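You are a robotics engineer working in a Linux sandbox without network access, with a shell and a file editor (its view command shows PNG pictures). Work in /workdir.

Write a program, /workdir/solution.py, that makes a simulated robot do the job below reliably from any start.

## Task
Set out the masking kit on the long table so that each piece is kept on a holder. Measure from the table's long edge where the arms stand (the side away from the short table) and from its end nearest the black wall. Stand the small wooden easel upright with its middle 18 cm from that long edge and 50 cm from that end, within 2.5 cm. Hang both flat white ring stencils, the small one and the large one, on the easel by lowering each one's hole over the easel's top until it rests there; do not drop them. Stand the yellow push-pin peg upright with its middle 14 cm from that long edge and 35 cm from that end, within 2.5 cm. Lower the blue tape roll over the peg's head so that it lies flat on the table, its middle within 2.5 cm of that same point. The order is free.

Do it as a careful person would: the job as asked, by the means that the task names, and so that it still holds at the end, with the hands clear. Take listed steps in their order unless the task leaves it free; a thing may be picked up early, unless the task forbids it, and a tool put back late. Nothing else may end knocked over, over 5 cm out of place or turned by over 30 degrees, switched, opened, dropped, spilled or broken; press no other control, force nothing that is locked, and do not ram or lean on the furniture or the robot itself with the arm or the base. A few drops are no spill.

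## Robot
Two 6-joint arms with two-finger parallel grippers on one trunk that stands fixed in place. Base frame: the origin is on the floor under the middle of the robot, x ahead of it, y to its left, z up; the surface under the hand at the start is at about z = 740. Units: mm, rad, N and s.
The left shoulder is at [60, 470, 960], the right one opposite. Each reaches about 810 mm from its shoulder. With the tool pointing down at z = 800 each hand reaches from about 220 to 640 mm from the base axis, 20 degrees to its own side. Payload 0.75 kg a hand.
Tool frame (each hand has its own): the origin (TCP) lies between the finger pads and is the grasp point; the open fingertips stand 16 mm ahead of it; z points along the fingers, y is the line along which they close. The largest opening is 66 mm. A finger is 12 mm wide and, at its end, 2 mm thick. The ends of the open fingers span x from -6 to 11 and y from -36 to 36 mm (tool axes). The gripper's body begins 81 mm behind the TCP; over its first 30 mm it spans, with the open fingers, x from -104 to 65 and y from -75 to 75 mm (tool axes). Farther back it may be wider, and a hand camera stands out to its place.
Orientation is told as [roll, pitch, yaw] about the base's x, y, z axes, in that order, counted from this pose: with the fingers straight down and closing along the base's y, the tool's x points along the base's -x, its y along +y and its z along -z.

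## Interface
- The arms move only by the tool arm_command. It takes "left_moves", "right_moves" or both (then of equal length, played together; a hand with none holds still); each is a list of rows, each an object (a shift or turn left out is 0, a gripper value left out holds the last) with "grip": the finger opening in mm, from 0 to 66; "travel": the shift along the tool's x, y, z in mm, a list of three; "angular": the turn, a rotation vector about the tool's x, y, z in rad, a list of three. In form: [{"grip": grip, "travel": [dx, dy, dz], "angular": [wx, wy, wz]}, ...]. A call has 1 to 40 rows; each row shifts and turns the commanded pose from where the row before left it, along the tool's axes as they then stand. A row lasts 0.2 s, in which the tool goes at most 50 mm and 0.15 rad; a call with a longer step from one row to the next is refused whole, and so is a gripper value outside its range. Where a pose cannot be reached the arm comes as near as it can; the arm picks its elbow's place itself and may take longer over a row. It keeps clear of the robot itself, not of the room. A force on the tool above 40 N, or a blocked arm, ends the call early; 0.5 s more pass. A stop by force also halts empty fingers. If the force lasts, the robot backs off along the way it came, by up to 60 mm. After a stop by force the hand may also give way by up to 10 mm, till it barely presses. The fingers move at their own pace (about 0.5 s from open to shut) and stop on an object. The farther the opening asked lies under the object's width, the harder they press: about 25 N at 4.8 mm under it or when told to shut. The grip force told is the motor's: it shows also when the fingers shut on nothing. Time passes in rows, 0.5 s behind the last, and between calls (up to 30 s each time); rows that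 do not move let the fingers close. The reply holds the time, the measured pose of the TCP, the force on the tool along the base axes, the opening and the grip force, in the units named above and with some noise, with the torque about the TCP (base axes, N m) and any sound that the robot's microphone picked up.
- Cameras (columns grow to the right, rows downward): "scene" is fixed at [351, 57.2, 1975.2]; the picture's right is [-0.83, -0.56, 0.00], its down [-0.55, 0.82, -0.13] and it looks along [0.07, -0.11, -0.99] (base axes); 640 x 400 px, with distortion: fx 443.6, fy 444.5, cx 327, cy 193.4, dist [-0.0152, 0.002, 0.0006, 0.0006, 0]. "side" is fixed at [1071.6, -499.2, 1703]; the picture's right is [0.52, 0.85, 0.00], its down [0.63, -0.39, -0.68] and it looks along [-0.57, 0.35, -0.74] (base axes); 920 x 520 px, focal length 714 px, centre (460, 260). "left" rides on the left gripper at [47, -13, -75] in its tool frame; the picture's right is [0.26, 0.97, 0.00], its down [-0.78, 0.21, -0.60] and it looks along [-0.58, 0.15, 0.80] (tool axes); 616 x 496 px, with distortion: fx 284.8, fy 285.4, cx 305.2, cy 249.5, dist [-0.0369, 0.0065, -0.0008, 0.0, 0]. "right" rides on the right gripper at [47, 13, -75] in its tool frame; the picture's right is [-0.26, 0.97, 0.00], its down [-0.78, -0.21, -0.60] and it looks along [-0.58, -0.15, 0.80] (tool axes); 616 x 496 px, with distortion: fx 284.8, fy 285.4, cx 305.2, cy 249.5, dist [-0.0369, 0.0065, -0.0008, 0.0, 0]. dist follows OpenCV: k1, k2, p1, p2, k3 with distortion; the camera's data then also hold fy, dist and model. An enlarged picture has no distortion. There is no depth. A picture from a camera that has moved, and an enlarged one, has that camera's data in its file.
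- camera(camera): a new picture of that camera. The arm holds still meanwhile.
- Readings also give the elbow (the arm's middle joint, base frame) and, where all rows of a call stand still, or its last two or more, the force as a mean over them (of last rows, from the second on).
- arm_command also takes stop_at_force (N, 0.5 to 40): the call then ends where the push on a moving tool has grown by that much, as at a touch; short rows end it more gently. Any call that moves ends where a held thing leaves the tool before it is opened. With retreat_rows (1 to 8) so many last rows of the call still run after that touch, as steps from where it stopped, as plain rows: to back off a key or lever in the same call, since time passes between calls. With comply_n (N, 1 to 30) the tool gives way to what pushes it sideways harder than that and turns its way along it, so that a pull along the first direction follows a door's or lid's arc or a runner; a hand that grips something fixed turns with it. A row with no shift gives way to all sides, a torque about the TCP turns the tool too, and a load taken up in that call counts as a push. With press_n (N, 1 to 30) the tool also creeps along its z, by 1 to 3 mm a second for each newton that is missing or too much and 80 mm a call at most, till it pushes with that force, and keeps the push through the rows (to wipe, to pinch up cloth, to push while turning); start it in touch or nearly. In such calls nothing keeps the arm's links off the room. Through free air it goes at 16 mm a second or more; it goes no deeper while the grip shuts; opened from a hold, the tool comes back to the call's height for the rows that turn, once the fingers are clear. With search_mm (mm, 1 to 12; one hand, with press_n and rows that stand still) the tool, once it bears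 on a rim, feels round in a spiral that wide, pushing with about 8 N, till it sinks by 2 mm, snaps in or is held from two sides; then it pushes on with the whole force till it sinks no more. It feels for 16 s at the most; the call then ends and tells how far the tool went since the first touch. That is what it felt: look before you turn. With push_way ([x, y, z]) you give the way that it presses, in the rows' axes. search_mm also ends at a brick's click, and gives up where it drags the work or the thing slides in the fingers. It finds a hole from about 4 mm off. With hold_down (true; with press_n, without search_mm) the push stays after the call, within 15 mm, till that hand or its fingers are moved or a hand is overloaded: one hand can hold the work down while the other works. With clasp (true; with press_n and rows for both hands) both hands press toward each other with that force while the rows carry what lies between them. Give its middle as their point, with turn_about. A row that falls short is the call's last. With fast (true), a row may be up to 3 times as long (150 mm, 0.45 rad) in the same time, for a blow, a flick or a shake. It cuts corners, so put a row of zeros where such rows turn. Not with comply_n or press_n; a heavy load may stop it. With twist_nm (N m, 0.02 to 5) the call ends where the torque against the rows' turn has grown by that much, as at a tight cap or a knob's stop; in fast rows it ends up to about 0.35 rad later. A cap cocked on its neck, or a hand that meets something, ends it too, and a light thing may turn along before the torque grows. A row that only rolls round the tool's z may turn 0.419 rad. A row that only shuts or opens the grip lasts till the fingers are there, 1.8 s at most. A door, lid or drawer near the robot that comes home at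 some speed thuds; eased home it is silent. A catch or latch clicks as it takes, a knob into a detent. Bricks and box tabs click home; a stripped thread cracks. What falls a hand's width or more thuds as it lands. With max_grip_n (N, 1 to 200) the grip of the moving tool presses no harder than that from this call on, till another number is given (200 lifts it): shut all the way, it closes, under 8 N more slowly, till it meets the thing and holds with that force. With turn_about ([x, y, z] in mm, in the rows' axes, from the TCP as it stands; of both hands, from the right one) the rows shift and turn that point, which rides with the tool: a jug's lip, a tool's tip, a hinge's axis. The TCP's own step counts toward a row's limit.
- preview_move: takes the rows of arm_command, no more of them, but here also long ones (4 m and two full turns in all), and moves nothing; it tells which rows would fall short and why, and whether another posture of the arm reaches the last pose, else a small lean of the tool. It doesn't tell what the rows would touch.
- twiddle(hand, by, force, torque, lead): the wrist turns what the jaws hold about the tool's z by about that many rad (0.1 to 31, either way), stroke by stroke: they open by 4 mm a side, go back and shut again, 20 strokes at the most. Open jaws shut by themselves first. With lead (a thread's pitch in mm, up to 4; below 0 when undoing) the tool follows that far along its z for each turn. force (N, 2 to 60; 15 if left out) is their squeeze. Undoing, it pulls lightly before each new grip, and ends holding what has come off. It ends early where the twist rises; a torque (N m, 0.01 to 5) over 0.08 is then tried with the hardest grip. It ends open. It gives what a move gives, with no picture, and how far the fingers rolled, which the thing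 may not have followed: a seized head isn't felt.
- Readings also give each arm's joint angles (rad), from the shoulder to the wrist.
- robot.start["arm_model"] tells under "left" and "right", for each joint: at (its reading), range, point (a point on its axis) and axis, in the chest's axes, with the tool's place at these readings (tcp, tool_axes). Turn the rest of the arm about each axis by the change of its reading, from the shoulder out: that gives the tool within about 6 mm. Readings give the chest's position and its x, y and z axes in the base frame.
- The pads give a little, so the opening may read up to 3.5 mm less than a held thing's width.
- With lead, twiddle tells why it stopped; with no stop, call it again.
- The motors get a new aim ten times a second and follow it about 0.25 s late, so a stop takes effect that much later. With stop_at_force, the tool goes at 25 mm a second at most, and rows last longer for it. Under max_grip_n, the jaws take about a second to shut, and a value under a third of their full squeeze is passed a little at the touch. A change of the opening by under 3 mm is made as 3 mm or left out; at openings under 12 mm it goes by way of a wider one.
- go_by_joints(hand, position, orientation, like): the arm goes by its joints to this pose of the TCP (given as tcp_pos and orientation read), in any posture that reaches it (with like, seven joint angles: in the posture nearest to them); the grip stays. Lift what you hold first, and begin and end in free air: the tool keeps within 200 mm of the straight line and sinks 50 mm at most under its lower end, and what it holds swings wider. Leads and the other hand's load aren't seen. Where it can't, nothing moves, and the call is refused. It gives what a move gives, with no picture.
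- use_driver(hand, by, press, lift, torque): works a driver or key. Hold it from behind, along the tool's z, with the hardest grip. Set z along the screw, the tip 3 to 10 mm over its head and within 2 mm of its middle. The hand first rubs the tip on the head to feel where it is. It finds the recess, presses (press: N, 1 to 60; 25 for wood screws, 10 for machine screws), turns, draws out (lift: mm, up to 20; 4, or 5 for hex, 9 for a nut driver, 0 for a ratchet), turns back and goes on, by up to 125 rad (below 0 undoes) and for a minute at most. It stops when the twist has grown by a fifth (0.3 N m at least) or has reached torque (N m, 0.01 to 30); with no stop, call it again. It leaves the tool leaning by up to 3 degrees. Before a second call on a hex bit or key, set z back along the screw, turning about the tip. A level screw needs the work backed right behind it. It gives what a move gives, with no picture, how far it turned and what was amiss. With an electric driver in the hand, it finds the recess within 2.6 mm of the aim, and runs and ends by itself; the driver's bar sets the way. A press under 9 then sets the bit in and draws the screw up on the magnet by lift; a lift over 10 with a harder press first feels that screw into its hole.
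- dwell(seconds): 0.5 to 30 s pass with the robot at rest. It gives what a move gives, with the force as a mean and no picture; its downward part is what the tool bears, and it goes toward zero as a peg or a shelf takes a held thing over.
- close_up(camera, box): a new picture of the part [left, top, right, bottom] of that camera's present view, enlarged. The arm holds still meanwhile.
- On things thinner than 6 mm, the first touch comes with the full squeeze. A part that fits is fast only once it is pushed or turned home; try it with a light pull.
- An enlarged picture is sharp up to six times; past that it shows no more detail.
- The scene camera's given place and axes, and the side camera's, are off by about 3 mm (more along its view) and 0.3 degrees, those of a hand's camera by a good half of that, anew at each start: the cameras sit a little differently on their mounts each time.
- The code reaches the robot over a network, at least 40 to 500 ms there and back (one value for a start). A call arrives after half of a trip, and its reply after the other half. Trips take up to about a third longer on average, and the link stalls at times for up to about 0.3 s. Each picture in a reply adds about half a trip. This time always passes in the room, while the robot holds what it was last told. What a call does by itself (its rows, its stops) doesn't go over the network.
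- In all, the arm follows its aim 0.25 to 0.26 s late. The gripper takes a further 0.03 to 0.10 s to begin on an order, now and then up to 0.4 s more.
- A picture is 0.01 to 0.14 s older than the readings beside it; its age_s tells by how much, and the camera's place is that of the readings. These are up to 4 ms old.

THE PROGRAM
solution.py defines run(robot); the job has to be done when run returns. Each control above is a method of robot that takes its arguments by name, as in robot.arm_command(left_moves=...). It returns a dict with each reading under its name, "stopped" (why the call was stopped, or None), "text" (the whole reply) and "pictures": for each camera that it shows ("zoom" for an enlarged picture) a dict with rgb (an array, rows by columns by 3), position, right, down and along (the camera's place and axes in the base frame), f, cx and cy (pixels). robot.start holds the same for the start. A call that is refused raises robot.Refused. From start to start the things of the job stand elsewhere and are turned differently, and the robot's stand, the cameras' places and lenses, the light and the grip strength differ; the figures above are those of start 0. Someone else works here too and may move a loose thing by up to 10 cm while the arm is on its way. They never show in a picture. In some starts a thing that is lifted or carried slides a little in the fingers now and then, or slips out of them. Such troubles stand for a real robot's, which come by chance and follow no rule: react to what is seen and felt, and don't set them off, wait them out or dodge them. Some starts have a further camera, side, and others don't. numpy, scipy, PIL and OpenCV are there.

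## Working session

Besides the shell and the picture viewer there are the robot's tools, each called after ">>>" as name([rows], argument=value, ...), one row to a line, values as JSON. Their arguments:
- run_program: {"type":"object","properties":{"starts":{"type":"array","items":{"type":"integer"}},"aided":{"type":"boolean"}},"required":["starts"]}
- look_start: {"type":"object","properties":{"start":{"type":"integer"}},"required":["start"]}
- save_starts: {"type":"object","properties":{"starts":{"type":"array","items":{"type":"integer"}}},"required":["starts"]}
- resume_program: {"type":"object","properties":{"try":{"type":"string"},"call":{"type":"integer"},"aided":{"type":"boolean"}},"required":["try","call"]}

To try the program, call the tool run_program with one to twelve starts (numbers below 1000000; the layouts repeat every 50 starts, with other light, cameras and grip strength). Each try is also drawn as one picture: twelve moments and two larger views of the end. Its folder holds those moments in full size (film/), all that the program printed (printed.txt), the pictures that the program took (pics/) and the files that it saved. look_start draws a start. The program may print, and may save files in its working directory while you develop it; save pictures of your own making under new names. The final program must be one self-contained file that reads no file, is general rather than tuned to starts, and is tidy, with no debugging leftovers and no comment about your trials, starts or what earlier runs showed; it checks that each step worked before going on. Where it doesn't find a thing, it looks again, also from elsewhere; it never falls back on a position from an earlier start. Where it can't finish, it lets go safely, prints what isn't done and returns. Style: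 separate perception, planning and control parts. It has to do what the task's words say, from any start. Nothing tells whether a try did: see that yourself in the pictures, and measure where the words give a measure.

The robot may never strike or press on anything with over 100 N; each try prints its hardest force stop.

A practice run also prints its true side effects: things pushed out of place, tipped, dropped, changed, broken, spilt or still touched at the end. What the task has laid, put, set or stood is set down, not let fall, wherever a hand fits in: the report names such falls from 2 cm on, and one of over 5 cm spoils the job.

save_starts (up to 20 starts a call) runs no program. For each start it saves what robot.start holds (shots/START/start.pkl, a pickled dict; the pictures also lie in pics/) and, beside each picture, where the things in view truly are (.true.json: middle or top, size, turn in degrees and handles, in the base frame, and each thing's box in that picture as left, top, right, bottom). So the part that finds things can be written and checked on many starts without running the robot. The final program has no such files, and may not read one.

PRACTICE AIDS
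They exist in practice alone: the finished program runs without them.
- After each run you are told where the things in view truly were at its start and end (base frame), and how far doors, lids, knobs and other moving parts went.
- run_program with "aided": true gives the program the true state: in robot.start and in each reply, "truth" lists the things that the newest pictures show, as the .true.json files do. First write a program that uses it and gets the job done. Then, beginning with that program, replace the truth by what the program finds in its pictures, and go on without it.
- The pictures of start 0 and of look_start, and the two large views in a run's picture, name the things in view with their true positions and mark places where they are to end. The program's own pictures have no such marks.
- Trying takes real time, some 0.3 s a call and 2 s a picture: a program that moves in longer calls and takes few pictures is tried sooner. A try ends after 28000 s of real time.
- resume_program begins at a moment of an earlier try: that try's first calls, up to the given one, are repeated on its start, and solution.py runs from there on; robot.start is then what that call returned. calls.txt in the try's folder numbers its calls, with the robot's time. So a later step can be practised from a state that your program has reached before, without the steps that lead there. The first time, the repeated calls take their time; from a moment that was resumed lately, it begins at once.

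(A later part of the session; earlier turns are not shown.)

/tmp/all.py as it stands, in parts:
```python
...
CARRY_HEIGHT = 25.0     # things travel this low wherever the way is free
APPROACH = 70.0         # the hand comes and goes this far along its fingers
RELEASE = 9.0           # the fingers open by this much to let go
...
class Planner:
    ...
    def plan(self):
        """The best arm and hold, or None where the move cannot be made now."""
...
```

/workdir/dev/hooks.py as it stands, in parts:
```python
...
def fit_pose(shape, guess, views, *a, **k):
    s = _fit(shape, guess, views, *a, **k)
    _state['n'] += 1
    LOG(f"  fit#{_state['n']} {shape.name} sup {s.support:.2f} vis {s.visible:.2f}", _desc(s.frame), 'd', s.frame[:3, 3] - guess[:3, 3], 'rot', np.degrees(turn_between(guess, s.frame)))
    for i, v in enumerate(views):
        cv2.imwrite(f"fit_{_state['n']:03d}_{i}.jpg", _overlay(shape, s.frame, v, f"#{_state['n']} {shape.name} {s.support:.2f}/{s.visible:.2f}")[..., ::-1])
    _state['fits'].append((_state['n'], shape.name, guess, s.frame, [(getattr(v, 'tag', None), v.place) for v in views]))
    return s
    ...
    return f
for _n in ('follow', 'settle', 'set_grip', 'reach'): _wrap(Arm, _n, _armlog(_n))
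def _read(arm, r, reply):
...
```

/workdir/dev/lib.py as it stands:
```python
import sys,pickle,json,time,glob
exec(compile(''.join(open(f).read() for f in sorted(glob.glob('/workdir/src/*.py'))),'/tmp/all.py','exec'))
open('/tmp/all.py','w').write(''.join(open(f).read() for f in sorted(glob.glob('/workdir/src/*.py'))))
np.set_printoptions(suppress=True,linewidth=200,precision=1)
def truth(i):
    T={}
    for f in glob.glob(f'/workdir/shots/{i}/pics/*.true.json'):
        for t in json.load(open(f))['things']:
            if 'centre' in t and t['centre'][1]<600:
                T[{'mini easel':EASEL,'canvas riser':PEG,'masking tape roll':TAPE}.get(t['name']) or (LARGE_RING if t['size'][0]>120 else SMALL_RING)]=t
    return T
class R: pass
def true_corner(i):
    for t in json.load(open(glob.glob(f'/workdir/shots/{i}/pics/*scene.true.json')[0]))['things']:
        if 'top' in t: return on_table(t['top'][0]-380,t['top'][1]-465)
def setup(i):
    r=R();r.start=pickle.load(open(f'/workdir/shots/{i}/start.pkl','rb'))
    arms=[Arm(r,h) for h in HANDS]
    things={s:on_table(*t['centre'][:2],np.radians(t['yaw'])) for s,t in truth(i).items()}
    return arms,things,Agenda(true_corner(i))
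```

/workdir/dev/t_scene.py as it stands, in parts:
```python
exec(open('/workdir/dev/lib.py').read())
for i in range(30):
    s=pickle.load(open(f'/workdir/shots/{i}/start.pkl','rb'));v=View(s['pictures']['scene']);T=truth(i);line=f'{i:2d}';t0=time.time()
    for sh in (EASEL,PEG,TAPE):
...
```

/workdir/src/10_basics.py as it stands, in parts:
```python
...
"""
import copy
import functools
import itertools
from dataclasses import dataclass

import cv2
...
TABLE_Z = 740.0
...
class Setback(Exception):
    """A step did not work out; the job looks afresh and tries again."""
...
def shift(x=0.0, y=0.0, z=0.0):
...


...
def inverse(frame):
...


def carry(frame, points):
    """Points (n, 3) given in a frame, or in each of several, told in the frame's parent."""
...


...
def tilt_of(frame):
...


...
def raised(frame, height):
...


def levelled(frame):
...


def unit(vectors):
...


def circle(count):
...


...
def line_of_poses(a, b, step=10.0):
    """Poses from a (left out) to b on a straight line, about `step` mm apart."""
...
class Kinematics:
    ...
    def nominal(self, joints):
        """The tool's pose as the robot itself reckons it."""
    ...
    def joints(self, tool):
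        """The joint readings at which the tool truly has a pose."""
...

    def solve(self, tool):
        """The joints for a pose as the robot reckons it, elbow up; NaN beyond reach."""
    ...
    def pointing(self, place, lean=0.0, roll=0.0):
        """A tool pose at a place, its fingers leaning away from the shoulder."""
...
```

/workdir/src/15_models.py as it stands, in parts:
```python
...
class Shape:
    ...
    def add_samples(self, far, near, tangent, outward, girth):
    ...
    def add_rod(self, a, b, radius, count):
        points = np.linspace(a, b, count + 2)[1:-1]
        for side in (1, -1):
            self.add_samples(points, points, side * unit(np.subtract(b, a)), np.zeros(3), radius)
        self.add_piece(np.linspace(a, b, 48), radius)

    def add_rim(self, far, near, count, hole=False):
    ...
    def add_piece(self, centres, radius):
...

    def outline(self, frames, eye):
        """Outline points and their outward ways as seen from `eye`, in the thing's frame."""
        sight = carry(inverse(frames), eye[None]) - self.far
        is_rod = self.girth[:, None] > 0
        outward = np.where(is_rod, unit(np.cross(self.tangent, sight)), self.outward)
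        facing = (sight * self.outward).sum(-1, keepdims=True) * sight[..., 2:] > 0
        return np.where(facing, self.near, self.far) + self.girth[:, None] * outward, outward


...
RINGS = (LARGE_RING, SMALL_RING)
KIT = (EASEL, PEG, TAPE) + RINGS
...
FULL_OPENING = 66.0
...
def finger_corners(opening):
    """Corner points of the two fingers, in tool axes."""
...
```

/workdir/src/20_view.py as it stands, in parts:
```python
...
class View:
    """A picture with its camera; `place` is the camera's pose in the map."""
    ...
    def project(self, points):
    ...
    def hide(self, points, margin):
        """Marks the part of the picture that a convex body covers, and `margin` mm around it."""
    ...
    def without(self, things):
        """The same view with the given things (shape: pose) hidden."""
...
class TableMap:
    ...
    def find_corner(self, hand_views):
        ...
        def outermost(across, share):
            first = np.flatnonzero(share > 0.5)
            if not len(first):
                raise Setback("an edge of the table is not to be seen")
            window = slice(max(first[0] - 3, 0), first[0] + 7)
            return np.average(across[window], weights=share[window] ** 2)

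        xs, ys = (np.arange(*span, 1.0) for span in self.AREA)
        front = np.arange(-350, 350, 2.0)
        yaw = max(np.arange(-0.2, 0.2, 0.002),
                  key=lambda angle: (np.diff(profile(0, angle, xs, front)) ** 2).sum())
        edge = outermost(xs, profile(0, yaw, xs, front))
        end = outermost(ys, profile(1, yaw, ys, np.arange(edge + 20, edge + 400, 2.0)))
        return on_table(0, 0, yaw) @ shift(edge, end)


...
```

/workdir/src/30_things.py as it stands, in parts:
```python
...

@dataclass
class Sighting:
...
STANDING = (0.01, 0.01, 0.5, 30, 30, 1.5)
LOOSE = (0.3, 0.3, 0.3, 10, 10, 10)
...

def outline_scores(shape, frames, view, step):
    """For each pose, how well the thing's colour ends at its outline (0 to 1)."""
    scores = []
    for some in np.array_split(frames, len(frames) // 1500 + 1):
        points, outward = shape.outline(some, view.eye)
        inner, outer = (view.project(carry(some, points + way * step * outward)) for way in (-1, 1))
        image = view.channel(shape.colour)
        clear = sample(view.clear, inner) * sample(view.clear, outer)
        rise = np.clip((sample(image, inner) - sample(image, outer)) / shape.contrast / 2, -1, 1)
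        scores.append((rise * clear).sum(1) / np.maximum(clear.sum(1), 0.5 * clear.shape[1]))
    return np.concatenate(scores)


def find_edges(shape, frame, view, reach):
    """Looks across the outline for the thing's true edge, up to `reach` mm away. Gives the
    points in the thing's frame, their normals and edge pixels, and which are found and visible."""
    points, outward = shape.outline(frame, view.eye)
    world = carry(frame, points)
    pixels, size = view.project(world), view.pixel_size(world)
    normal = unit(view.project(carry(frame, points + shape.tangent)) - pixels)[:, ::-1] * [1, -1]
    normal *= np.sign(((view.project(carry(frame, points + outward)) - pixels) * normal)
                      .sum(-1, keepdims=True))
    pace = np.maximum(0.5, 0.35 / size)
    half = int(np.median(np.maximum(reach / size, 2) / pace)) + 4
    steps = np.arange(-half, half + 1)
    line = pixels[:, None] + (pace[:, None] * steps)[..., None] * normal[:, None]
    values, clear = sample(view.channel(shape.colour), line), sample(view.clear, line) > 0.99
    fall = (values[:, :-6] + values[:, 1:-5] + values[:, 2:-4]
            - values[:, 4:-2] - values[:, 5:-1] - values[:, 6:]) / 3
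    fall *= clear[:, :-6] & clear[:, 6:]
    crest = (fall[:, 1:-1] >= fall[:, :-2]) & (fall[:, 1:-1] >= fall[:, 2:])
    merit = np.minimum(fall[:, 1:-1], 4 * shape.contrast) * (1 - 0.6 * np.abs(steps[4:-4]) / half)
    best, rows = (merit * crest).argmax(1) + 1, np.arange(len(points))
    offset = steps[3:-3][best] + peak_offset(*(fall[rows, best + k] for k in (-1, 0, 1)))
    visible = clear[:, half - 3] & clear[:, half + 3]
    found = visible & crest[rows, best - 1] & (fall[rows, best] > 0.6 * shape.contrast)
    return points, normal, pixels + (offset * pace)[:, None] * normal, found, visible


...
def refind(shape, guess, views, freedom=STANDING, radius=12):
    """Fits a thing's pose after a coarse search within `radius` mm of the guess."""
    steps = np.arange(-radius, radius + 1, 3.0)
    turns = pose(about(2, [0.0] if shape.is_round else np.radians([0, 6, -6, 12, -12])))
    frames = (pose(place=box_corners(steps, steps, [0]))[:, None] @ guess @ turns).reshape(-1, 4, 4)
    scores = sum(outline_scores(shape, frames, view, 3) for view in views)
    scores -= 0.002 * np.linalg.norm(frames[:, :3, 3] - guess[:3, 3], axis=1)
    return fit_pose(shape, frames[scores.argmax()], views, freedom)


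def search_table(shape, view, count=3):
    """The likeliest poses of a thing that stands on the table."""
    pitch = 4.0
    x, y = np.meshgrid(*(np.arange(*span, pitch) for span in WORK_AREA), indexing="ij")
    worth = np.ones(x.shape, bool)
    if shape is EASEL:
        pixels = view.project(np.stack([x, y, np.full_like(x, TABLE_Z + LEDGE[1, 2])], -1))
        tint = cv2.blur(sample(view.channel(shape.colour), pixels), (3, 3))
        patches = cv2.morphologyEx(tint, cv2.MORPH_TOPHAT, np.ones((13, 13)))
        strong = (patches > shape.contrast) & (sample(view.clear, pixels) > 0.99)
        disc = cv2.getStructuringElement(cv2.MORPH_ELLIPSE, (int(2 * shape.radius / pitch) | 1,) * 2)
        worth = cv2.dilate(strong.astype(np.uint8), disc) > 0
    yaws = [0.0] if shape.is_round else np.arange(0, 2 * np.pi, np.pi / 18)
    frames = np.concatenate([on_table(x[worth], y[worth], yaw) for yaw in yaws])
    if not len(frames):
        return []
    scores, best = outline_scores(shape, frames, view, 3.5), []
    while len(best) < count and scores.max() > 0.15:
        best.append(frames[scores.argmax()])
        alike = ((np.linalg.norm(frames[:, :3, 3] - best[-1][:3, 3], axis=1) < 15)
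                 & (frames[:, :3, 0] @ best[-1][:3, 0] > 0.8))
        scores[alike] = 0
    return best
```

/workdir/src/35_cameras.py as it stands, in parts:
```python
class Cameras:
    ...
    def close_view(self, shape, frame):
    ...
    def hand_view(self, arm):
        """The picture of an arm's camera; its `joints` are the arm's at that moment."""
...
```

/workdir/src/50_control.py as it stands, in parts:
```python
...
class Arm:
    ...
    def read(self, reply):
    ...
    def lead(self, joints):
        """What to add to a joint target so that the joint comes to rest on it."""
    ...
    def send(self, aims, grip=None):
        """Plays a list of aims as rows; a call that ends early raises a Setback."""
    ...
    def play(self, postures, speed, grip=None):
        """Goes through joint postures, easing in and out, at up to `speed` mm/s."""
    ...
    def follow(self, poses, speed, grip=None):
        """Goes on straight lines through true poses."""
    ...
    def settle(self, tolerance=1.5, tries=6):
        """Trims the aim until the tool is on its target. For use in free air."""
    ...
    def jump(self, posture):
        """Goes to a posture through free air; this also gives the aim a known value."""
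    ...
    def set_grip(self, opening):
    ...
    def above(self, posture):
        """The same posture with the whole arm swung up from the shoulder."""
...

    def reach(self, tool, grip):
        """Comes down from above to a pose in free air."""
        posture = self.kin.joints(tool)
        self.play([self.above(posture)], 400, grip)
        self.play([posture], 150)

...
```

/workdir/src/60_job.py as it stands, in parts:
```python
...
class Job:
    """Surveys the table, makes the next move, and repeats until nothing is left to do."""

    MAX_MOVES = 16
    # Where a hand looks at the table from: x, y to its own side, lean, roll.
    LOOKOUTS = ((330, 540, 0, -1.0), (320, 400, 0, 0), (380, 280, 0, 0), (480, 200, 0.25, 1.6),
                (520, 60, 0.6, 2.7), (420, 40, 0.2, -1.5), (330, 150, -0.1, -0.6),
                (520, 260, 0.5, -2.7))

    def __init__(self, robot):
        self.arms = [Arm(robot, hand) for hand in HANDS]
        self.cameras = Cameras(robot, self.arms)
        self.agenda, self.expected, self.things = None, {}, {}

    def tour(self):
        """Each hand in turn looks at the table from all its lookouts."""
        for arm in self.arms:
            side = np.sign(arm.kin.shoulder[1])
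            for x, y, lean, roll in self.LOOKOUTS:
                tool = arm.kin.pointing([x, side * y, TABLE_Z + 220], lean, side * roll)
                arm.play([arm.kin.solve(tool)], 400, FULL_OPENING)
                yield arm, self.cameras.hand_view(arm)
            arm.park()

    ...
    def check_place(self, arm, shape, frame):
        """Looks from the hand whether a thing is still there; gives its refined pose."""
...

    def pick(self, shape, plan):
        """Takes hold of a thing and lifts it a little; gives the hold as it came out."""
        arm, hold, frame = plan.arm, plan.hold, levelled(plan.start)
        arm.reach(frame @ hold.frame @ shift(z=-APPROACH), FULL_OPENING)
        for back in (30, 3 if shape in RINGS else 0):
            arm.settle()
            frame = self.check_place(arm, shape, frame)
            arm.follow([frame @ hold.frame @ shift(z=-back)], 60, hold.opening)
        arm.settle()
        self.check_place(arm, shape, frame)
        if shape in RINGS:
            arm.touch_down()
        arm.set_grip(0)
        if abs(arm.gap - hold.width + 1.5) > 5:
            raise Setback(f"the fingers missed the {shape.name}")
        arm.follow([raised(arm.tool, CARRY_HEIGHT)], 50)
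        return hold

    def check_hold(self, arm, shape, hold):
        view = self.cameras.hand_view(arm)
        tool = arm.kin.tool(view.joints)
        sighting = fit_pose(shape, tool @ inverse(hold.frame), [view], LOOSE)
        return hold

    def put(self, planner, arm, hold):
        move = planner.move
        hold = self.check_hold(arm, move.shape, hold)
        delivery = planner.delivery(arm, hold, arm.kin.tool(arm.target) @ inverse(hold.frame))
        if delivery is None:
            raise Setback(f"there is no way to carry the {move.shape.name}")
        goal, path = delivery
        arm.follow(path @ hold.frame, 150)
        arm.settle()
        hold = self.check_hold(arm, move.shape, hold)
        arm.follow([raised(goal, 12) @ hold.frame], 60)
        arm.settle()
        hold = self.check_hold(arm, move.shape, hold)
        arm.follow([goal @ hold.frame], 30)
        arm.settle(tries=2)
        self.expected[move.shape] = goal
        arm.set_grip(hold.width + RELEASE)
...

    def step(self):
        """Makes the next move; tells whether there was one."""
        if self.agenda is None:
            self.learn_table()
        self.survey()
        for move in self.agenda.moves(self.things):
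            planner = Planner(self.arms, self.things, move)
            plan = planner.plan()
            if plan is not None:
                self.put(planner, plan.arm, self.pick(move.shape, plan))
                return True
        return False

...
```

View /workdir/viz/a.png

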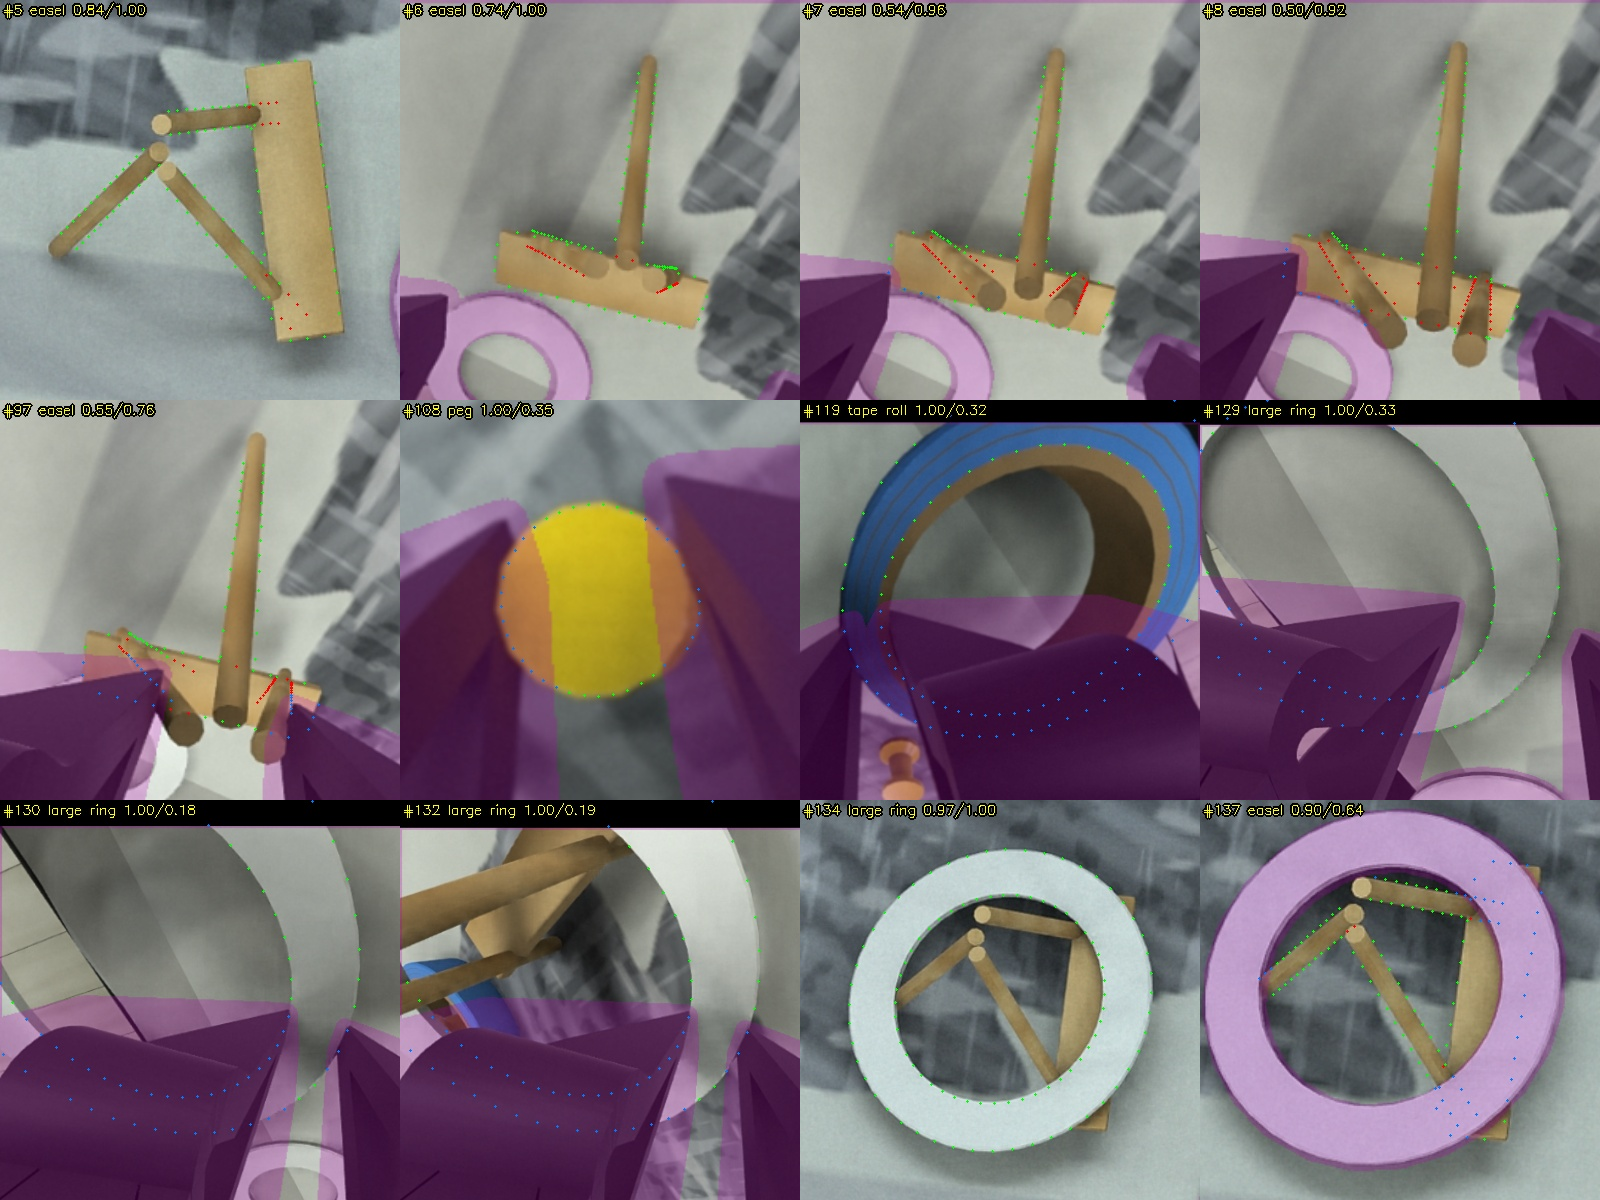

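```bash
cd /workdir; python - <<'EOF'
p='/workdir/src/15_models.py';s=open(p).read()
s=s.replace('''        self.add_piece(np.linspace(a, b, 48), radius)
''','''        along = unit(np.subtract(b, a))
        out = unit(np.cross(along, circle(8)))
        self.add_samples(b + radius * out, b + radius * out, np.cross(along, out), out, 0)
        self.add_piece(np.linspace(a, b - along * 2, 48), radius)
''')
s=s.replace('''    def outline(self, frames, eye):
        """Outline points and their outward ways as seen from `eye`, in the thing's frame."""
        sight = carry(inverse(frames), eye[None]) - self.far
        is_rod = self.girth[:, None] > 0
        outward = np.where(is_rod, unit(np.cross(self.tangent, sight)), self.outward)
        facing = (sight * self.outward).sum(-1, keepdims=True) * sight[..., 2:] > 0
        return np.where(facing, self.near, self.far) + self.girth[:, None] * outward, outward
''','''    def outline(self, frames, eye, some=slice(None)):
        """Outline points and their outward ways as seen from `eye`, in the thing's frame."""
        sight = carry(inverse(frames), eye[None]) - self.far[some]
        girth, outward = self.girth[some, None], self.outward[some]
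        facing = (sight * outward).sum(-1, keepdims=True) * sight[..., 2:] > 0
        outward = np.where(girth > 0, unit(np.cross(self.tangent[some], sight)), outward)
        return np.where(facing, self.near[some], self.far[some]) + girth * outward, outward

    def covers(self, frame, eye, points):
        """Whether points of the thing's frame are in line with its own body, seen from `eye`."""
        eye = carry(inverse(frame), eye[None])
        spans = np.linalg.norm(np.cross(unit(points - eye)[:, None], self.balls[:, :3] - eye), axis=-1)
        return (spans < self.balls[:, 3] + 0.8).any(1)
''')
open(p,'w').write(s)

p='/workdir/src/30_things.py';s=open(p).read()
s=s.replace("def outline_scores(shape, frames, view, step):","def outline_scores(shape, frames, view, stride=1):")
s=s.replace('''    for some in np.array_split(frames, len(frames) // 1500 + 1):
        points, outward = shape.outline(some, view.eye)
        inner, outer = (view.project(carry(some, points + way * step * outward)) for way in (-1, 1))
''','''    for some in np.array_split(frames, len(frames) // 500 + 1):
        points, outward = shape.outline(some, view.eye, slice(None, None, stride))
        inner, outer = (view.project(carry(some, points + step * outward)) for step in (-3.2, 3.2))
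''')
s=s.replace("outline_scores(shape, frames, view, 3) for","outline_scores(shape, frames, view) for")
s=s.replace('''    scores, best = outline_scores(shape, frames, view, 3.5), []
''','''    frames = frames[np.argsort(-outline_scores(shape, frames, view, 5))[:3000]]
    scores, best = outline_scores(shape, frames, view), []
''')
s=s.replace('''    found = visible & crest''','''    if not shape.is_round:
        visible &= ~shape.covers(frame, view.eye, points + 2.5 * outward)
    found = visible & crest''')
open(p,'w').write(s)

p='/workdir/src/20_view.py';s=open(p).read()
s=s.replace("front = np.arange(-350, 350, 2.0)","front = np.arange(-350, 350, 5.0)").replace("np.arange(-0.2, 0.2, 0.002)","np.arange(-0.12, 0.12, 0.003)")
open(p,'w').write(s)

p='/workdir/src/50_control.py';s=open(p).read()
a=s.index("    def reach(self")
s=s[:a]+'''    def reach(self, tool):
        """Comes down from above to a pose in free air, with the fingers wide open."""
        posture = self.kin.joints(tool)
        self.jump(self.above(posture))
        self.play([posture], 200, FULL_OPENING)

    def withdraw(self, length):
        """Backs away along the fingers and swings up."""
        postures = self.kin.joints(line_of_poses(self.tool, self.tool @ shift(z=-length)))
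        postures = np.vstack([self.joints, postures[np.isfinite(postures).all(1)]])
        self.play(postures, 70)
        self.play([self.above(self.target)], 250)

    def relax(self):
        """Stays where the tool is, without pressing."""
        self.target, self.way = self.joints.copy(), np.zeros(6)
        self.send([self.kin.nominal(self.target + self.lead(self.target))])

    def touch_down(self, most):
        """Goes on downward in small steps until something holds the tool back."""
        for _ in range(int(most / 2)):
            before = self.tool[2, 3]
            self.follow([raised(self.kin.tool(self.target), -2)], 40)
            lag = self.tool[2, 3] - self.kin.tool(self.target)[2, 3]
            if lag > 2 and before - self.tool[2, 3] < 0.5:
                break
        self.relax()
'''
open(p,'w').write(s)

p='/workdir/src/60_job.py';s=open(p).read()
a=s.index("    LOOKOUTS =");b=s.index("    def __init__")
s=s[:a]+'''    LOOKOUTS = ((330, 540, 0, -1.0), (520, 260, 0.5, -2.7), (420, 40, 0.2, -1.5),
                (320, 380, 0, 0), (460, 220, 0.2, 1.4), (520, 60, 0.6, 2.7))

'''+s[b:]
s=s.replace('''            for x, y, lean, roll in self.LOOKOUTS:
                tool = arm.kin.pointing([x, side * y, TABLE_Z + 220], lean, side * roll)
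                arm.play([arm.kin.solve(tool)], 400, FULL_OPENING)
''','''            for x, y, lean, roll in self.LOOKOUTS:
                tool = arm.kin.pointing([x, side * y, TABLE_Z + 230], lean, side * roll)
                arm.jump(arm.kin.solve(tool))
''')
a=s.index("    def pick(self");b=s.index("    def step(self")
s=s[:a]+'''    def pick(self, shape, plan):
        """Takes hold of a thing and lifts it a little."""
        arm, hold, frame = plan.arm, plan.hold, levelled(plan.start)
        arm.reach(frame @ hold.frame @ shift(z=-APPROACH))
        frame = self.check_place(arm, shape, frame)
        for back, tolerance in ((25, 2.5), (2 if shape in RINGS else 0, 2)):
            arm.follow([frame @ hold.frame @ shift(z=-back)], 70, hold.opening)
            arm.settle(tolerance)
            frame = self.check_place(arm, shape, frame)
        if shape in RINGS:
            arm.touch_down(12)
        arm.set_grip(0)
        if abs(arm.gap - hold.width + 1.5) > 5:
            raise Setback(f"the fingers missed the {shape.name}")
        arm.follow([raised(arm.tool, CARRY_HEIGHT)], 60)

    def check_hold(self, arm, shape, hold):
        """Looks how the thing sits in the fingers now."""
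        view = self.cameras.hand_view(arm)
        tool = arm.kin.tool(view.joints)
        sighting = fit_pose(shape, tool @ inverse(hold.frame), [view], LOOSE, (10, 7, 5, 3, 2))
        if sighting.support < 0.6 or sighting.visible < 0.1:
            return hold
        return dataclasses.replace(hold, frame=inverse(sighting.frame) @ tool)

    def put(self, planner, arm, hold):
        move = planner.move
        hold = self.check_hold(arm, move.shape, hold)
        delivery = planner.delivery(arm, hold, arm.kin.tool(arm.target) @ inverse(hold.frame))
        if delivery is None:
            raise Setback(f"there is no way to carry the {move.shape.name}")
        goal, path = delivery
        arm.follow(path @ hold.frame, 150)
        hold = self.check_hold(arm, move.shape, hold)
        if move.base:
            arm.follow([path[-1] @ hold.frame], 60)
            arm.settle(2.5)
            view = self.cameras.close_view(move.base, self.things[move.base])
            others = {**self.others(move.base), move.shape: arm.tool @ inverse(hold.frame)}
            refind(move.base, levelled(self.things[move.base]), [view.without(others)])
        arm.follow([raised(goal, 12) @ hold.frame], 70)
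        arm.settle(2)
        hold = self.check_hold(arm, move.shape, hold)
        arm.follow([goal @ hold.frame], 30)
        arm.settle(2, tries=1)
        self.expected[move.shape] = goal
        arm.set_grip(hold.width + RELEASE)
        arm.withdraw(APPROACH)

    def recover(self):
        for arm in self.arms:
            if not arm.parked:
                arm.set_grip(min(arm.gap + RELEASE, FULL_OPENING))
                arm.withdraw(40)

'''+s[b:]
s=s.replace('''                self.put(planner, plan.arm, self.pick(move.shape, plan))
''','''                self.pick(move.shape, plan)
                self.put(planner, plan.arm, plan.hold)
''').replace("MAX_MOVES = 16","MAX_MOVES = 8")
open(p,'w').write(s)
p='/workdir/src/10_basics.py';s=open(p).read()
s=s.replace("import copy\n","import copy\nimport dataclasses\n").replace("from dataclasses import dataclass\n","")
open(p,'w').write(s)
EOF
sed -i 's/^@dataclass$/@dataclasses.dataclass/' src/*.py
sed -i "s/for _n in ('follow', 'settle', 'set_grip', 'reach')/for _n in ('follow', 'settle', 'set_grip', 'reach', 'relax')/" dev/hooks.py
cat > dev/replay.py <<'EOF'
exec(open('/workdir/dev/lib.py').read())
from PIL import Image
def load_pic(f):
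    p=json.load(open(f[:-4]+'.json'));p['rgb']=np.asarray(Image.open(f).convert('RGB'));return p
SH={s.name:s for s in KIT}
if __name__=='__main__':
    d='/workdir/runs/007_start2';D=pickle.load(open(d+'/dbg.pkl','rb'))
    pics=[f for f in sorted(glob.glob(d+'/pics/*.png')) if int(f.split('/')[-1][:3])>58]
    print(len(pics),len(D['fits']))
    for (n,name,guess,frame,vs),f in zip(D['fits'],pics):
        if n in (5,6,7,8,97,98,99,137):
            v=View(load_pic(f));v.place=vs[0][1]
            if 'left' in f:
                b,o,m,seat=D['kin'][0];tool=v.place@inverse(m@seat)
                for fi in finger_corners(29.4 if n>96 else 58): v.hide(carry(tool,fi),1.5)
            s=fit_pose(SH[name],guess,[v],LOOSE if 96<n<100 else STANDING)
            print(n,f[-14:],round(s.support,2),round(s.visible,2),s.frame[:3,3]-[0,0,740],np.degrees(tilt_of(s.frame)))
EOF
python dev/replay.py; python dev/t_scene.py | cut -c1-32,75-
```

```text
140 140
5 s/064_zoom.png 0.94 0.75 [392.7 146.7   0. ] 0.32482904929047424
6 s/073_left.png 1.0 0.61 [394.  145.5  -0.6] 0.3584020911215166
7 s/077_left.png 0.84 0.56 [394.1 146.5  -0.5] 0.21273664616001545
8 s/079_left.png 0.92 0.48 [394.  146.2  -0.4] 0.05414168327543765
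97 s/350_left.png 0.95 0.4 [394.5 143.2  23.5] 0.3960565230583482
98 s/355_left.png 0.93 0.39 [414.1  81.4  24.3] 0.10686939215207243
99 s/360_left.png 0.93 0.39 [416.7  80.6   7.6] 0.7405691486795508
137 s/477_zoom.png 0.78 0.76 [411.2  85.3   0. ] 0.4062472894596359
 0 | 0 0.93/0.37   8  -7    0 | 2.6
 1 | 0 0.96/0.21  -9  14   -1 | 2.6
 2 | 0 0.95/0.15   5  -7   -0 | 2.9
 3 | 0 0.97/0.49   0   1   -2 | 3.1
 4 | 0 0.97/0.45   1  -1   -2 | 2.9
 5 | 0 0.83/0.62   2   0   -3 | 2.9
 6 | 0 0.96/0.27   1  -3    0 | 2.9
 7 | 0 0.96/0.49  -1  -3    1 | 2.5
 8 | 0 0.97/0.38   2  -2   -1 | 2.8
 9 | 0 0.97/0.39   1  -9    0 | 4.6
10 | 0 0.79/0.45  -0   4    1 | 3.6
11 | 0 0.94/0.52  -1  -0    1 | 2.7
12 | 0 0.91/0.42 -10  -3    0 | 3.0
13 | 0 0.88/0.44   1  -5    0 | 2.8
14 | 0 1.00/0.35  -4  -9   -1 | 3.9
15 | 0 0.95/0.32   5   2   -1 | 2.9
16 | 0 0.98/0.55   2   3    1 | 4.0
17 | 0 0.95/0.46   2   4   -0 | 4.6
18 | 0 0.98/0.28   4   5   -1 | 3.9
19 | 0 0.91/0.39   6   5   -0 | 2.7
20 | 0 0.97/0.31   5   6   -1 | 2.6
21 | 0 0.92/0.27 -10   2   -2 | 3.0
22 | 0 0.87/0.41  -1  -1   -0 | 3.1
23 | 0 0.97/0.54   2  -4   -1 | 3.2
24 | 0 0.90/0.43  -7  -3   -1 | 3.3
25 | 0 0.97/0.42  -2   8   -1 | 4.7
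26 | 0 0.85/0.62  -2  -4    0 | 3.2
27 | 0 0.96/0.24  -1   3   -1 | 3.4
28 | 0 0.96/0.38  -0   7   -0 | 4.1
29 | 0 1.00/0.37  -4  -3   -0 | 3.6
```

>>> run_program(starts=[0,1,3,4,5,6,7,8], aided=true)

```text
start 0: the program ran to its end; ended at 254 s after 192 calls; force stops 0; side effects: none; picture: runs/008_start0/film.png
truly, at the start (base frame, mm): mini easel middle [559.0, 72.0, 810.0], turned 147.0 degrees; long table far end top [605.0, 5.0, 740.0], turned -90.0 degrees; circle stencil middle [260.0, 111.0, 742.0], turned 180.0 degrees; circle stencil middle [265.0, 260.0, 742.0], turned 180.0 degrees; canvas riser middle [609.0, -330.0, 755.0], turned 159.0 degrees; masking tape roll middle [465.0, -347.0, 752.0], turned 90.0 degrees
truly, at the end (base frame, mm): mini easel middle [404.0, 41.0, 810.0], turned 121.0 degrees; long table far end top [605.0, 5.0, 740.0], turned -90.0 degrees; circle stencil middle [411.0, 45.0, 818.0], turned -117.0 degrees; circle stencil middle [406.0, 42.0, 775.0], turned 64.0 degrees; canvas riser middle [370.0, -116.0, 755.0], turned -140.0 degrees; masking tape roll middle [374.0, -122.0, 752.0], turned 144.0 degrees; paint cup middle [560.0, 850.0, 783.0], turned -25.0 degrees
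Done.

start 1: the program ran to its end; ended at 287 s after 207 calls; force stops 0; side effects: none; picture: runs/008_start1/film.png
truly, at the start (base frame, mm): mini easel middle [606.0, 126.0, 810.0], turned -159.0 degrees; long table far end top [705.0, 5.0, 740.0], turned -90.0 degrees; circle stencil middle [360.0, 111.0, 742.0], turned 180.0 degrees; circle stencil middle [365.0, 260.0, 742.0], turned 180.0 degrees; canvas riser middle [552.0, -265.0, 755.0], turned -111.0 degrees; masking tape roll middle [412.0, -369.0, 752.0], turned -47.0 degrees; paint cup middle [660.0, 850.0, 783.0], turned -25.0 degrees
truly, at the end (base frame, mm): mini easel middle [512.0, 38.0, 810.0], turned -148.0 degrees; long table far end top [705.0, 5.0, 740.0], turned -90.0 degrees; circle stencil middle [509.0, 43.0, 818.0], turned -150.0 degrees; circle stencil middle [511.0, 39.0, 775.0], turned 118.0 degrees; canvas riser middle [468.0, -109.0, 755.0], turned -81.0 degrees; masking tape roll middle [465.0, -111.0, 752.0], turned 14.0 degrees
Trying again: the easel is no longer where it was.
Done.

start 3: the program ran to its end; ended at 269 s after 189 calls; force stops 0; side effects: none; picture: runs/008_start3/film.png
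truly, at the start (base frame, mm): mini easel middle [529.0, -36.0, 810.0], turned -158.0 degrees; long table far end top [655.0, 5.0, 740.0], turned -90.0 degrees; circle stencil middle [310.0, 111.0, 742.0], turned 180.0 degrees; circle stencil middle [315.0, 260.0, 742.0], turned 180.0 degrees; canvas riser middle [416.0, -272.0, 755.0], turned 0.0 degrees; masking tape roll middle [510.0, -366.0, 752.0], turned -122.0 degrees
truly, at the end (base frame, mm): mini easel middle [460.0, -171.0, 810.0], turned 166.0 degrees; long table far end top [655.0, 5.0, 740.0], turned -90.0 degrees; circle stencil middle [462.0, -165.0, 818.0], turned 54.0 degrees; circle stencil middle [461.0, -169.0, 775.0], turned -141.0 degrees; canvas riser middle [419.0, -317.0, 755.0], turned -15.0 degrees; masking tape roll middle [422.0, -320.0, 752.0], turned -119.0 degrees
Done.

start 4: the program ran to its end; ended at 249 s after 200 calls; force stops 0; side effects: none; picture: runs/008_start4/film.png
truly, at the start (base frame, mm): mini easel middle [466.0, 226.0, 810.0], turned 86.0 degrees; long table far end top [655.0, 5.0, 740.0], turned -90.0 degrees; circle stencil middle [310.0, 111.0, 742.0], turned 180.0 degrees; circle stencil middle [315.0, 260.0, 742.0], turned 180.0 degrees; canvas riser middle [559.0, -9.0, 755.0], turned 171.0 degrees; masking tape roll middle [383.0, -325.0, 752.0], turned -101.0 degrees
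truly, at the end (base frame, mm): mini easel middle [460.0, 36.0, 810.0], turned 62.0 degrees; long table far end top [655.0, 5.0, 740.0], turned -90.0 degrees; circle stencil middle [465.0, 35.0, 817.0], turned -162.0 degrees; circle stencil middle [461.0, 35.0, 776.0], turned -136.0 degrees; canvas riser middle [421.0, -120.0, 755.0], turned -161.0 degrees; masking tape roll middle [418.0, -124.0, 752.0], turned -60.0 degrees
Done.

start 5: the program ran to its end; ended at 82 s after 65 calls; force stops 0; side effects: none; picture: runs/008_start5/film.png
truly, at the start (base frame, mm): mini easel middle [555.0, -97.0, 810.0], turned 159.0 degrees; long table far end top [705.0, 5.0, 740.0], turned -90.0 degrees; circle stencil middle [360.0, 111.0, 742.0], turned 180.0 degrees; circle stencil middle [365.0, 260.0, 742.0], turned 180.0 degrees; canvas riser middle [709.0, -305.0, 755.0], turned -173.0 degrees; masking tape roll middle [513.0, -279.0, 752.0], turned 14.0 degrees
truly, at the end (base frame, mm): mini easel middle [509.0, -176.0, 810.0], turned 150.0 degrees; long table far end top [705.0, 5.0, 740.0], turned -90.0 degrees; circle stencil middle [360.0, 111.0, 742.0], turned 180.0 degrees; circle stencil middle [365.0, 260.0, 742.0], turned 180.0 degrees; canvas riser middle [709.0, -305.0, 755.0], turned -173.0 degrees; masking tape roll middle [513.0, -279.0, 752.0], turned 14.0 degrees
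Not done: peg, tape roll, large ring, small ring

start 6: the program ran to its end; ended at 195 s after 155 calls; force stops 0; side effects: none; picture: runs/008_start6/film.png
truly, at the start (base frame, mm): mini easel middle [657.0, 92.0, 810.0], turned -39.0 degrees; long table far end top [605.0, -45.0, 740.0], turned -90.0 degrees; circle stencil middle [260.0, 61.0, 742.0], turned 180.0 degrees; circle stencil middle [265.0, 210.0, 742.0], turned 180.0 degrees; canvas riser middle [564.0, -184.0, 755.0], turned 69.0 degrees; masking tape roll middle [428.0, -304.0, 752.0], turned -98.0 degrees; paint cup middle [560.0, 800.0, 783.0], turned -25.0 degrees; paint cup middle [560.0, 900.0, 783.0], turned 75.0 degrees; canvas riser middle [620.0, 722.0, 755.0], turned -180.0 degrees
truly, at the end (base frame, mm): mini easel middle [342.0, -9.0, 810.0], turned -44.0 degrees; long table far end top [605.0, -45.0, 740.0], turned -90.0 degrees; circle stencil middle [260.0, 61.0, 742.0], turned 180.0 degrees; circle stencil middle [341.0, -10.0, 776.0], turned -163.0 degrees; canvas riser middle [297.0, -159.0, 755.0], turned 115.0 degrees; masking tape roll middle [295.0, -159.0, 752.0], turned -53.0 degrees; paint cup middle [560.0, 800.0, 783.0], turned -25.0 degrees
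Not done: small ring

start 7: the program ran to its end; ended at 125 s after 97 calls; force stops 2, the hardest at 40 N; side effects: none; picture: runs/008_start7/film.png
truly, at the start (base frame, mm): mini easel middle [585.0, -28.0, 810.0], turned 54.0 degrees; long table far end top [705.0, 5.0, 740.0], turned -90.0 degrees; circle stencil middle [360.0, 111.0, 742.0], turned 180.0 degrees; circle stencil middle [365.0, 260.0, 742.0], turned 180.0 degrees; canvas riser middle [542.0, -142.0, 755.0], turned -72.0 degrees; masking tape roll middle [401.0, -268.0, 752.0], turned 108.0 degrees
truly, at the end (base frame, mm): mini easel middle [585.0, -18.0, 810.0], turned 52.0 degrees; long table far end top [705.0, 5.0, 740.0], turned -90.0 degrees; circle stencil middle [360.0, 111.0, 742.0], turned 180.0 degrees; circle stencil middle [365.0, 260.0, 742.0], turned 180.0 degrees; canvas riser middle [542.0, -142.0, 755.0], turned -72.0 degrees; masking tape roll middle [401.0, -268.0, 752.0], turned 108.0 degrees
Trying again: there is no way to carry the easel.
Trying again: the right arm stopped: stopped in row 11 (right hand): the force on the tool passed its limit at 40 N (the readings are from after the stop); the commanded pose is now the measured one.
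Trying again: there is no way to carry the easel.
Traceback (most recent call last):
  File "solution.py", line 1373, in run
    if not self.step():
           ~~~~~~~~~^^
  File "solution.py", line 1366, in step
    self.put(planner, plan.arm, plan.hold)
    ~~~~~~~~^^^^^^^^^^^^^^^^^^^^^^^^^^^^^^
  File "solution.py", line 1419, in g
    r = f(self, *a, **k)
  File "solution.py", line 1331, in put
    raise Setback(f"there is no way to carry the {move.shape.name}")
<run_path>.Setback: there is no way to carry the easel

During handling of the above exception, another exception occurred:

Traceback (most recent call last):
  File "solution.py", line 1460, in run
    try: job.run()
         ~~~~~~~^^
  File "solution.py", line 1377, in run
    self.recover()
    ~~~~~~~~~~~~^^
  File "solution.py", line 1354, in recover
    arm.withdraw(40)
    ~~~~~~~~~~~~^^^^
  File "solution.py", line 1199, in withdraw
    self.play(postures, 70)
    ~~~~~~~~~^^^^^^^^^^^^^^
  File "solution.py", line 1138, in play
    self.send(aims, grip)
    ~~~~~~~~~^^^^^^^^^^^^
  File "solution.py", line 1121, in send
    raise Setback(f"the {self.hand} arm stopped: {self.reply['stopped']}")
<run_path>.Setback: the right arm stopped: stopped in row 4 (right hand): the force on the tool passed its limit at 40 N (the readings are from after the stop); the commanded pose is now the measured one

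start 8: the program ran to its end; ended at 219 s after 172 calls; force stops 0; side effects: none; picture: runs/008_start8/film.png
truly, at the start (base frame, mm): mini easel middle [610.0, 96.0, 810.0], turned -51.0 degrees; long table far end top [605.0, 55.0, 740.0], turned -90.0 degrees; circle stencil middle [260.0, 161.0, 742.0], turned 180.0 degrees; circle stencil middle [265.0, 310.0, 742.0], turned 180.0 degrees; canvas riser middle [531.0, -138.0, 755.0], turned -167.0 degrees; masking tape roll middle [322.0, -198.0, 752.0], turned 68.0 degrees
truly, at the end (base frame, mm): mini easel middle [416.0, -19.0, 810.0], turned -74.0 degrees; long table far end top [605.0, 55.0, 740.0], turned -90.0 degrees; circle stencil middle [412.0, -20.0, 818.0], turned -120.0 degrees; circle stencil middle [416.0, -20.0, 775.0], turned -105.0 degrees; canvas riser middle [531.0, -138.0, 755.0], turned -167.0 degrees; masking tape roll middle [322.0, -198.0, 752.0], turned 68.0 degrees
Not done: peg, tape roll
```

```bash
cd /workdir; awk 'NR%5==0' /tmp/load.txt | head -14 | tr '\n' ';'; echo; for s in 0 1 3 4 5 6 7 8; do echo "== $s"; grep "CAL\|CORNER\|END\|SETBACK" runs/008_start$s/log.txt | uniq | cut -c1-260; done
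```

```text
10:52:00 233 0.16;10:53:40 894 0.24;10:55:20 1237 0.60;10:57:00 1576 1.03;10:58:40 1383 0.62;11:00:20 1132 0.20;11:02:00 1129 0.06;11:03:40 1139 0.15;11:05:20 1141 0.04;11:07:00 988 0.11;11:08:40 762 0.08;11:10:20 602 0.07;11:12:00 490 0.03;11:13:41 447 0.08;
== 0
[  45.3] CAL [0.3, 0.4, 0.4, 0.6, 0.2, 0.5, 0.2, 0.7, 0.3, 0.3] [66, 81, 60, 97, 73, 62, 77, 46, 105, 112]
[  45.3] CORNER [ 234.7 -472.     0. ] yaw 0 tilt 0.0 base [ -6.1 -10.7  -1.3] [(array([-1.5, -0.5, -0.9,  4.8,  0.6, -1.6]), array([ 2.8, -1.6, -0.6])), (array([-0.8, -0.3, -0.7,  0.2,  1.9, -1.7]), array([ 0.6, -1.4,  0.3]))]
[ 252.8] END real 816 cpu 26
== 1
[  46.6] CAL [0.4, 0.4, 0.3, 0.3, 0.3, 0.2, 0.1, 0.3, 0.2, 0.2] [47, 84, 49, 55, 84, 74, 70, 42, 81, 96]
[  46.6] CORNER [ 322.6 -448.     0. ] yaw 0 tilt 0.0 base [-16.2  14.6  -1.1] [(array([-0.4, -0.1, -0.3, -0.1,  0.5, -2. ]), array([ 1.7, -0.7,  0.2])), (array([-0.3, -0.3, -0.6,  1.2, -0.2,  4.5]), array([-1.5,  0.6, -0.4]))]
[  60.3] SETBACK the easel is no longer where it was
[ 284.4] END real 950 cpu 26
== 3
[  47.7] CAL [0.4, 0.3, 0.3, 0.3, 0.3, 0.2, 0.3, 0.2, 0.2] [30, 57, 79, 87, 61, 82, 49, 77, 65]
[  47.7] CORNER [ 283.4 -669.9    0. ] yaw 0 tilt 0.0 base [ 7.6 -1.6  0.9] [(array([ 1.1,  0.6,  0.2, -2.3, -1.6,  0.1]), array([-3.5, -1.1,  0.6])), (array([ 0.7,  0.6, -0. , -2. , -0.8, -2. ]), array([ 0.3,  1.4, -0. ]))]
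[ 266.4] END real 1289 cpu 24
== 4
[  43.1] CAL [0.6, 0.2, 0.4, 0.5, 0.2, 0.1, 0.4, 0.3, 0.5, 0.4, 0.2] [21, 62, 101, 67, 81, 88, 69, 83, 47, 90, 108]
[  43.1] CORNER [ 277.7 -465.5    0. ] yaw 0 tilt 0.0 base [-2.5  2.1 -2.9] [(array([-0.3, -0.2, -0.1, -0.3,  1.3,  0.3]), array([-0. , -0.9, -0.7])), (array([-0.5,  0.4, -1.4,  1.4,  2.1,  2.9]), array([ 0.3,  1.7, -0.1]))]
[ 247.4] END real 777 cpu 27
== 5
[  43.6] CAL [0.2, 0.2, 0.3, 0.2, 0.2, 0.3, 0.1, 0.2, 0.1, 0.1] [45, 53, 21, 60, 67, 61, 70, 48, 69, 65]
[  43.6] CORNER [ 333.2 -676.3    0. ] yaw 0 tilt 0.0 base [-2.  -4.1  0.9] [(array([ 0.7,  0.1, -0.6, -1.8,  0.9,  1.9]), array([ 2.1, -0.7, -0.1])), (array([-0.4, -0.3, -0.2,  0.4,  1.6,  0.9]), array([0.8, 0.6, 1.2]))]
[  80.6] END real 281 cpu 15
== 6
[  39.5] CAL [0.9, 0.3, 0.9, 0.3, 0.4, 0.4, 0.4, 0.4, 0.2, 0.3] [59, 69, 59, 93, 82, 75, 80, 53, 102, 112]
[  39.5] CORNER [ 156.7 -510.3    0. ] yaw -0 tilt 0.0 base [ 7.5 -3.4  1.5] [(array([ 1.6,  0.7,  0.2, -4. , -1.1,  5.5]), array([-0.9, -0.5,  1.1])), (array([-0. ,  0. ,  0.7,  0.7, -1.1, -0.6]), array([ 0.1,  3.2, -1.9]))]
[ 194.3] END real 901 cpu 34
== 7
[  43.2] CAL [0.2, 0.4, 0.4, 0.2, 0.2, 0.3, 0.4, 0.3, 0.2, 0.5] [56, 93, 60, 65, 87, 59, 59, 54, 68, 87]
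[  43.2] CORNER [ 323.4 -585.6    0. ] yaw -0 tilt 0.0 base [ 7.6 -2.1 -1.9] [(array([ 1.7,  0.6, -0.1, -3.9,  0.6, -0.7]), array([-0.1,  0.1,  1.3])), (array([-0.2, -0.7,  1.1,  0.6,  0.9, -2.7]), array([ 0. , -0.3,  0.1]))]
[  66.5] SETBACK there is no way to carry the easel
[  97.2] SETBACK the right arm stopped: stopped in row 11 (right hand): the force on the tool passed its limit at 40 N (the readings are from after the stop); the commanded pose is now the measured one
[ 122.1] SETBACK there is no way to carry the easel
[ 125.3] SETBACK the right arm stopped: stopped in row 4 (right hand): the force on the tool passed its limit at 40 N (the readings are from after the stop); the commanded pose is now the measured one
[ 125.3] END real 400 cpu 19
== 8
[  43.6] CAL [0.3, 0.3, 0.3, 0.2, 0.2, 0.2, 0.1, 0.3, 0.4, 0.3] [60, 80, 53, 94, 69, 61, 71, 40, 114, 99]
[  43.6] CORNER [ 233. -524.    0.] yaw 0 tilt 0.0 base [-4.7 -0.  -2.7] [(array([-1.2, -0.3, -0.2,  1.9,  0.6,  0.5]), array([-1.3,  0.8,  0.1])), (array([-0.1, -0.3, -0.7,  1.3, -0.7, -0.1]), array([ 0.4,  0.5, -0.3]))]
[ 217.3] END real 896 cpu 23
```

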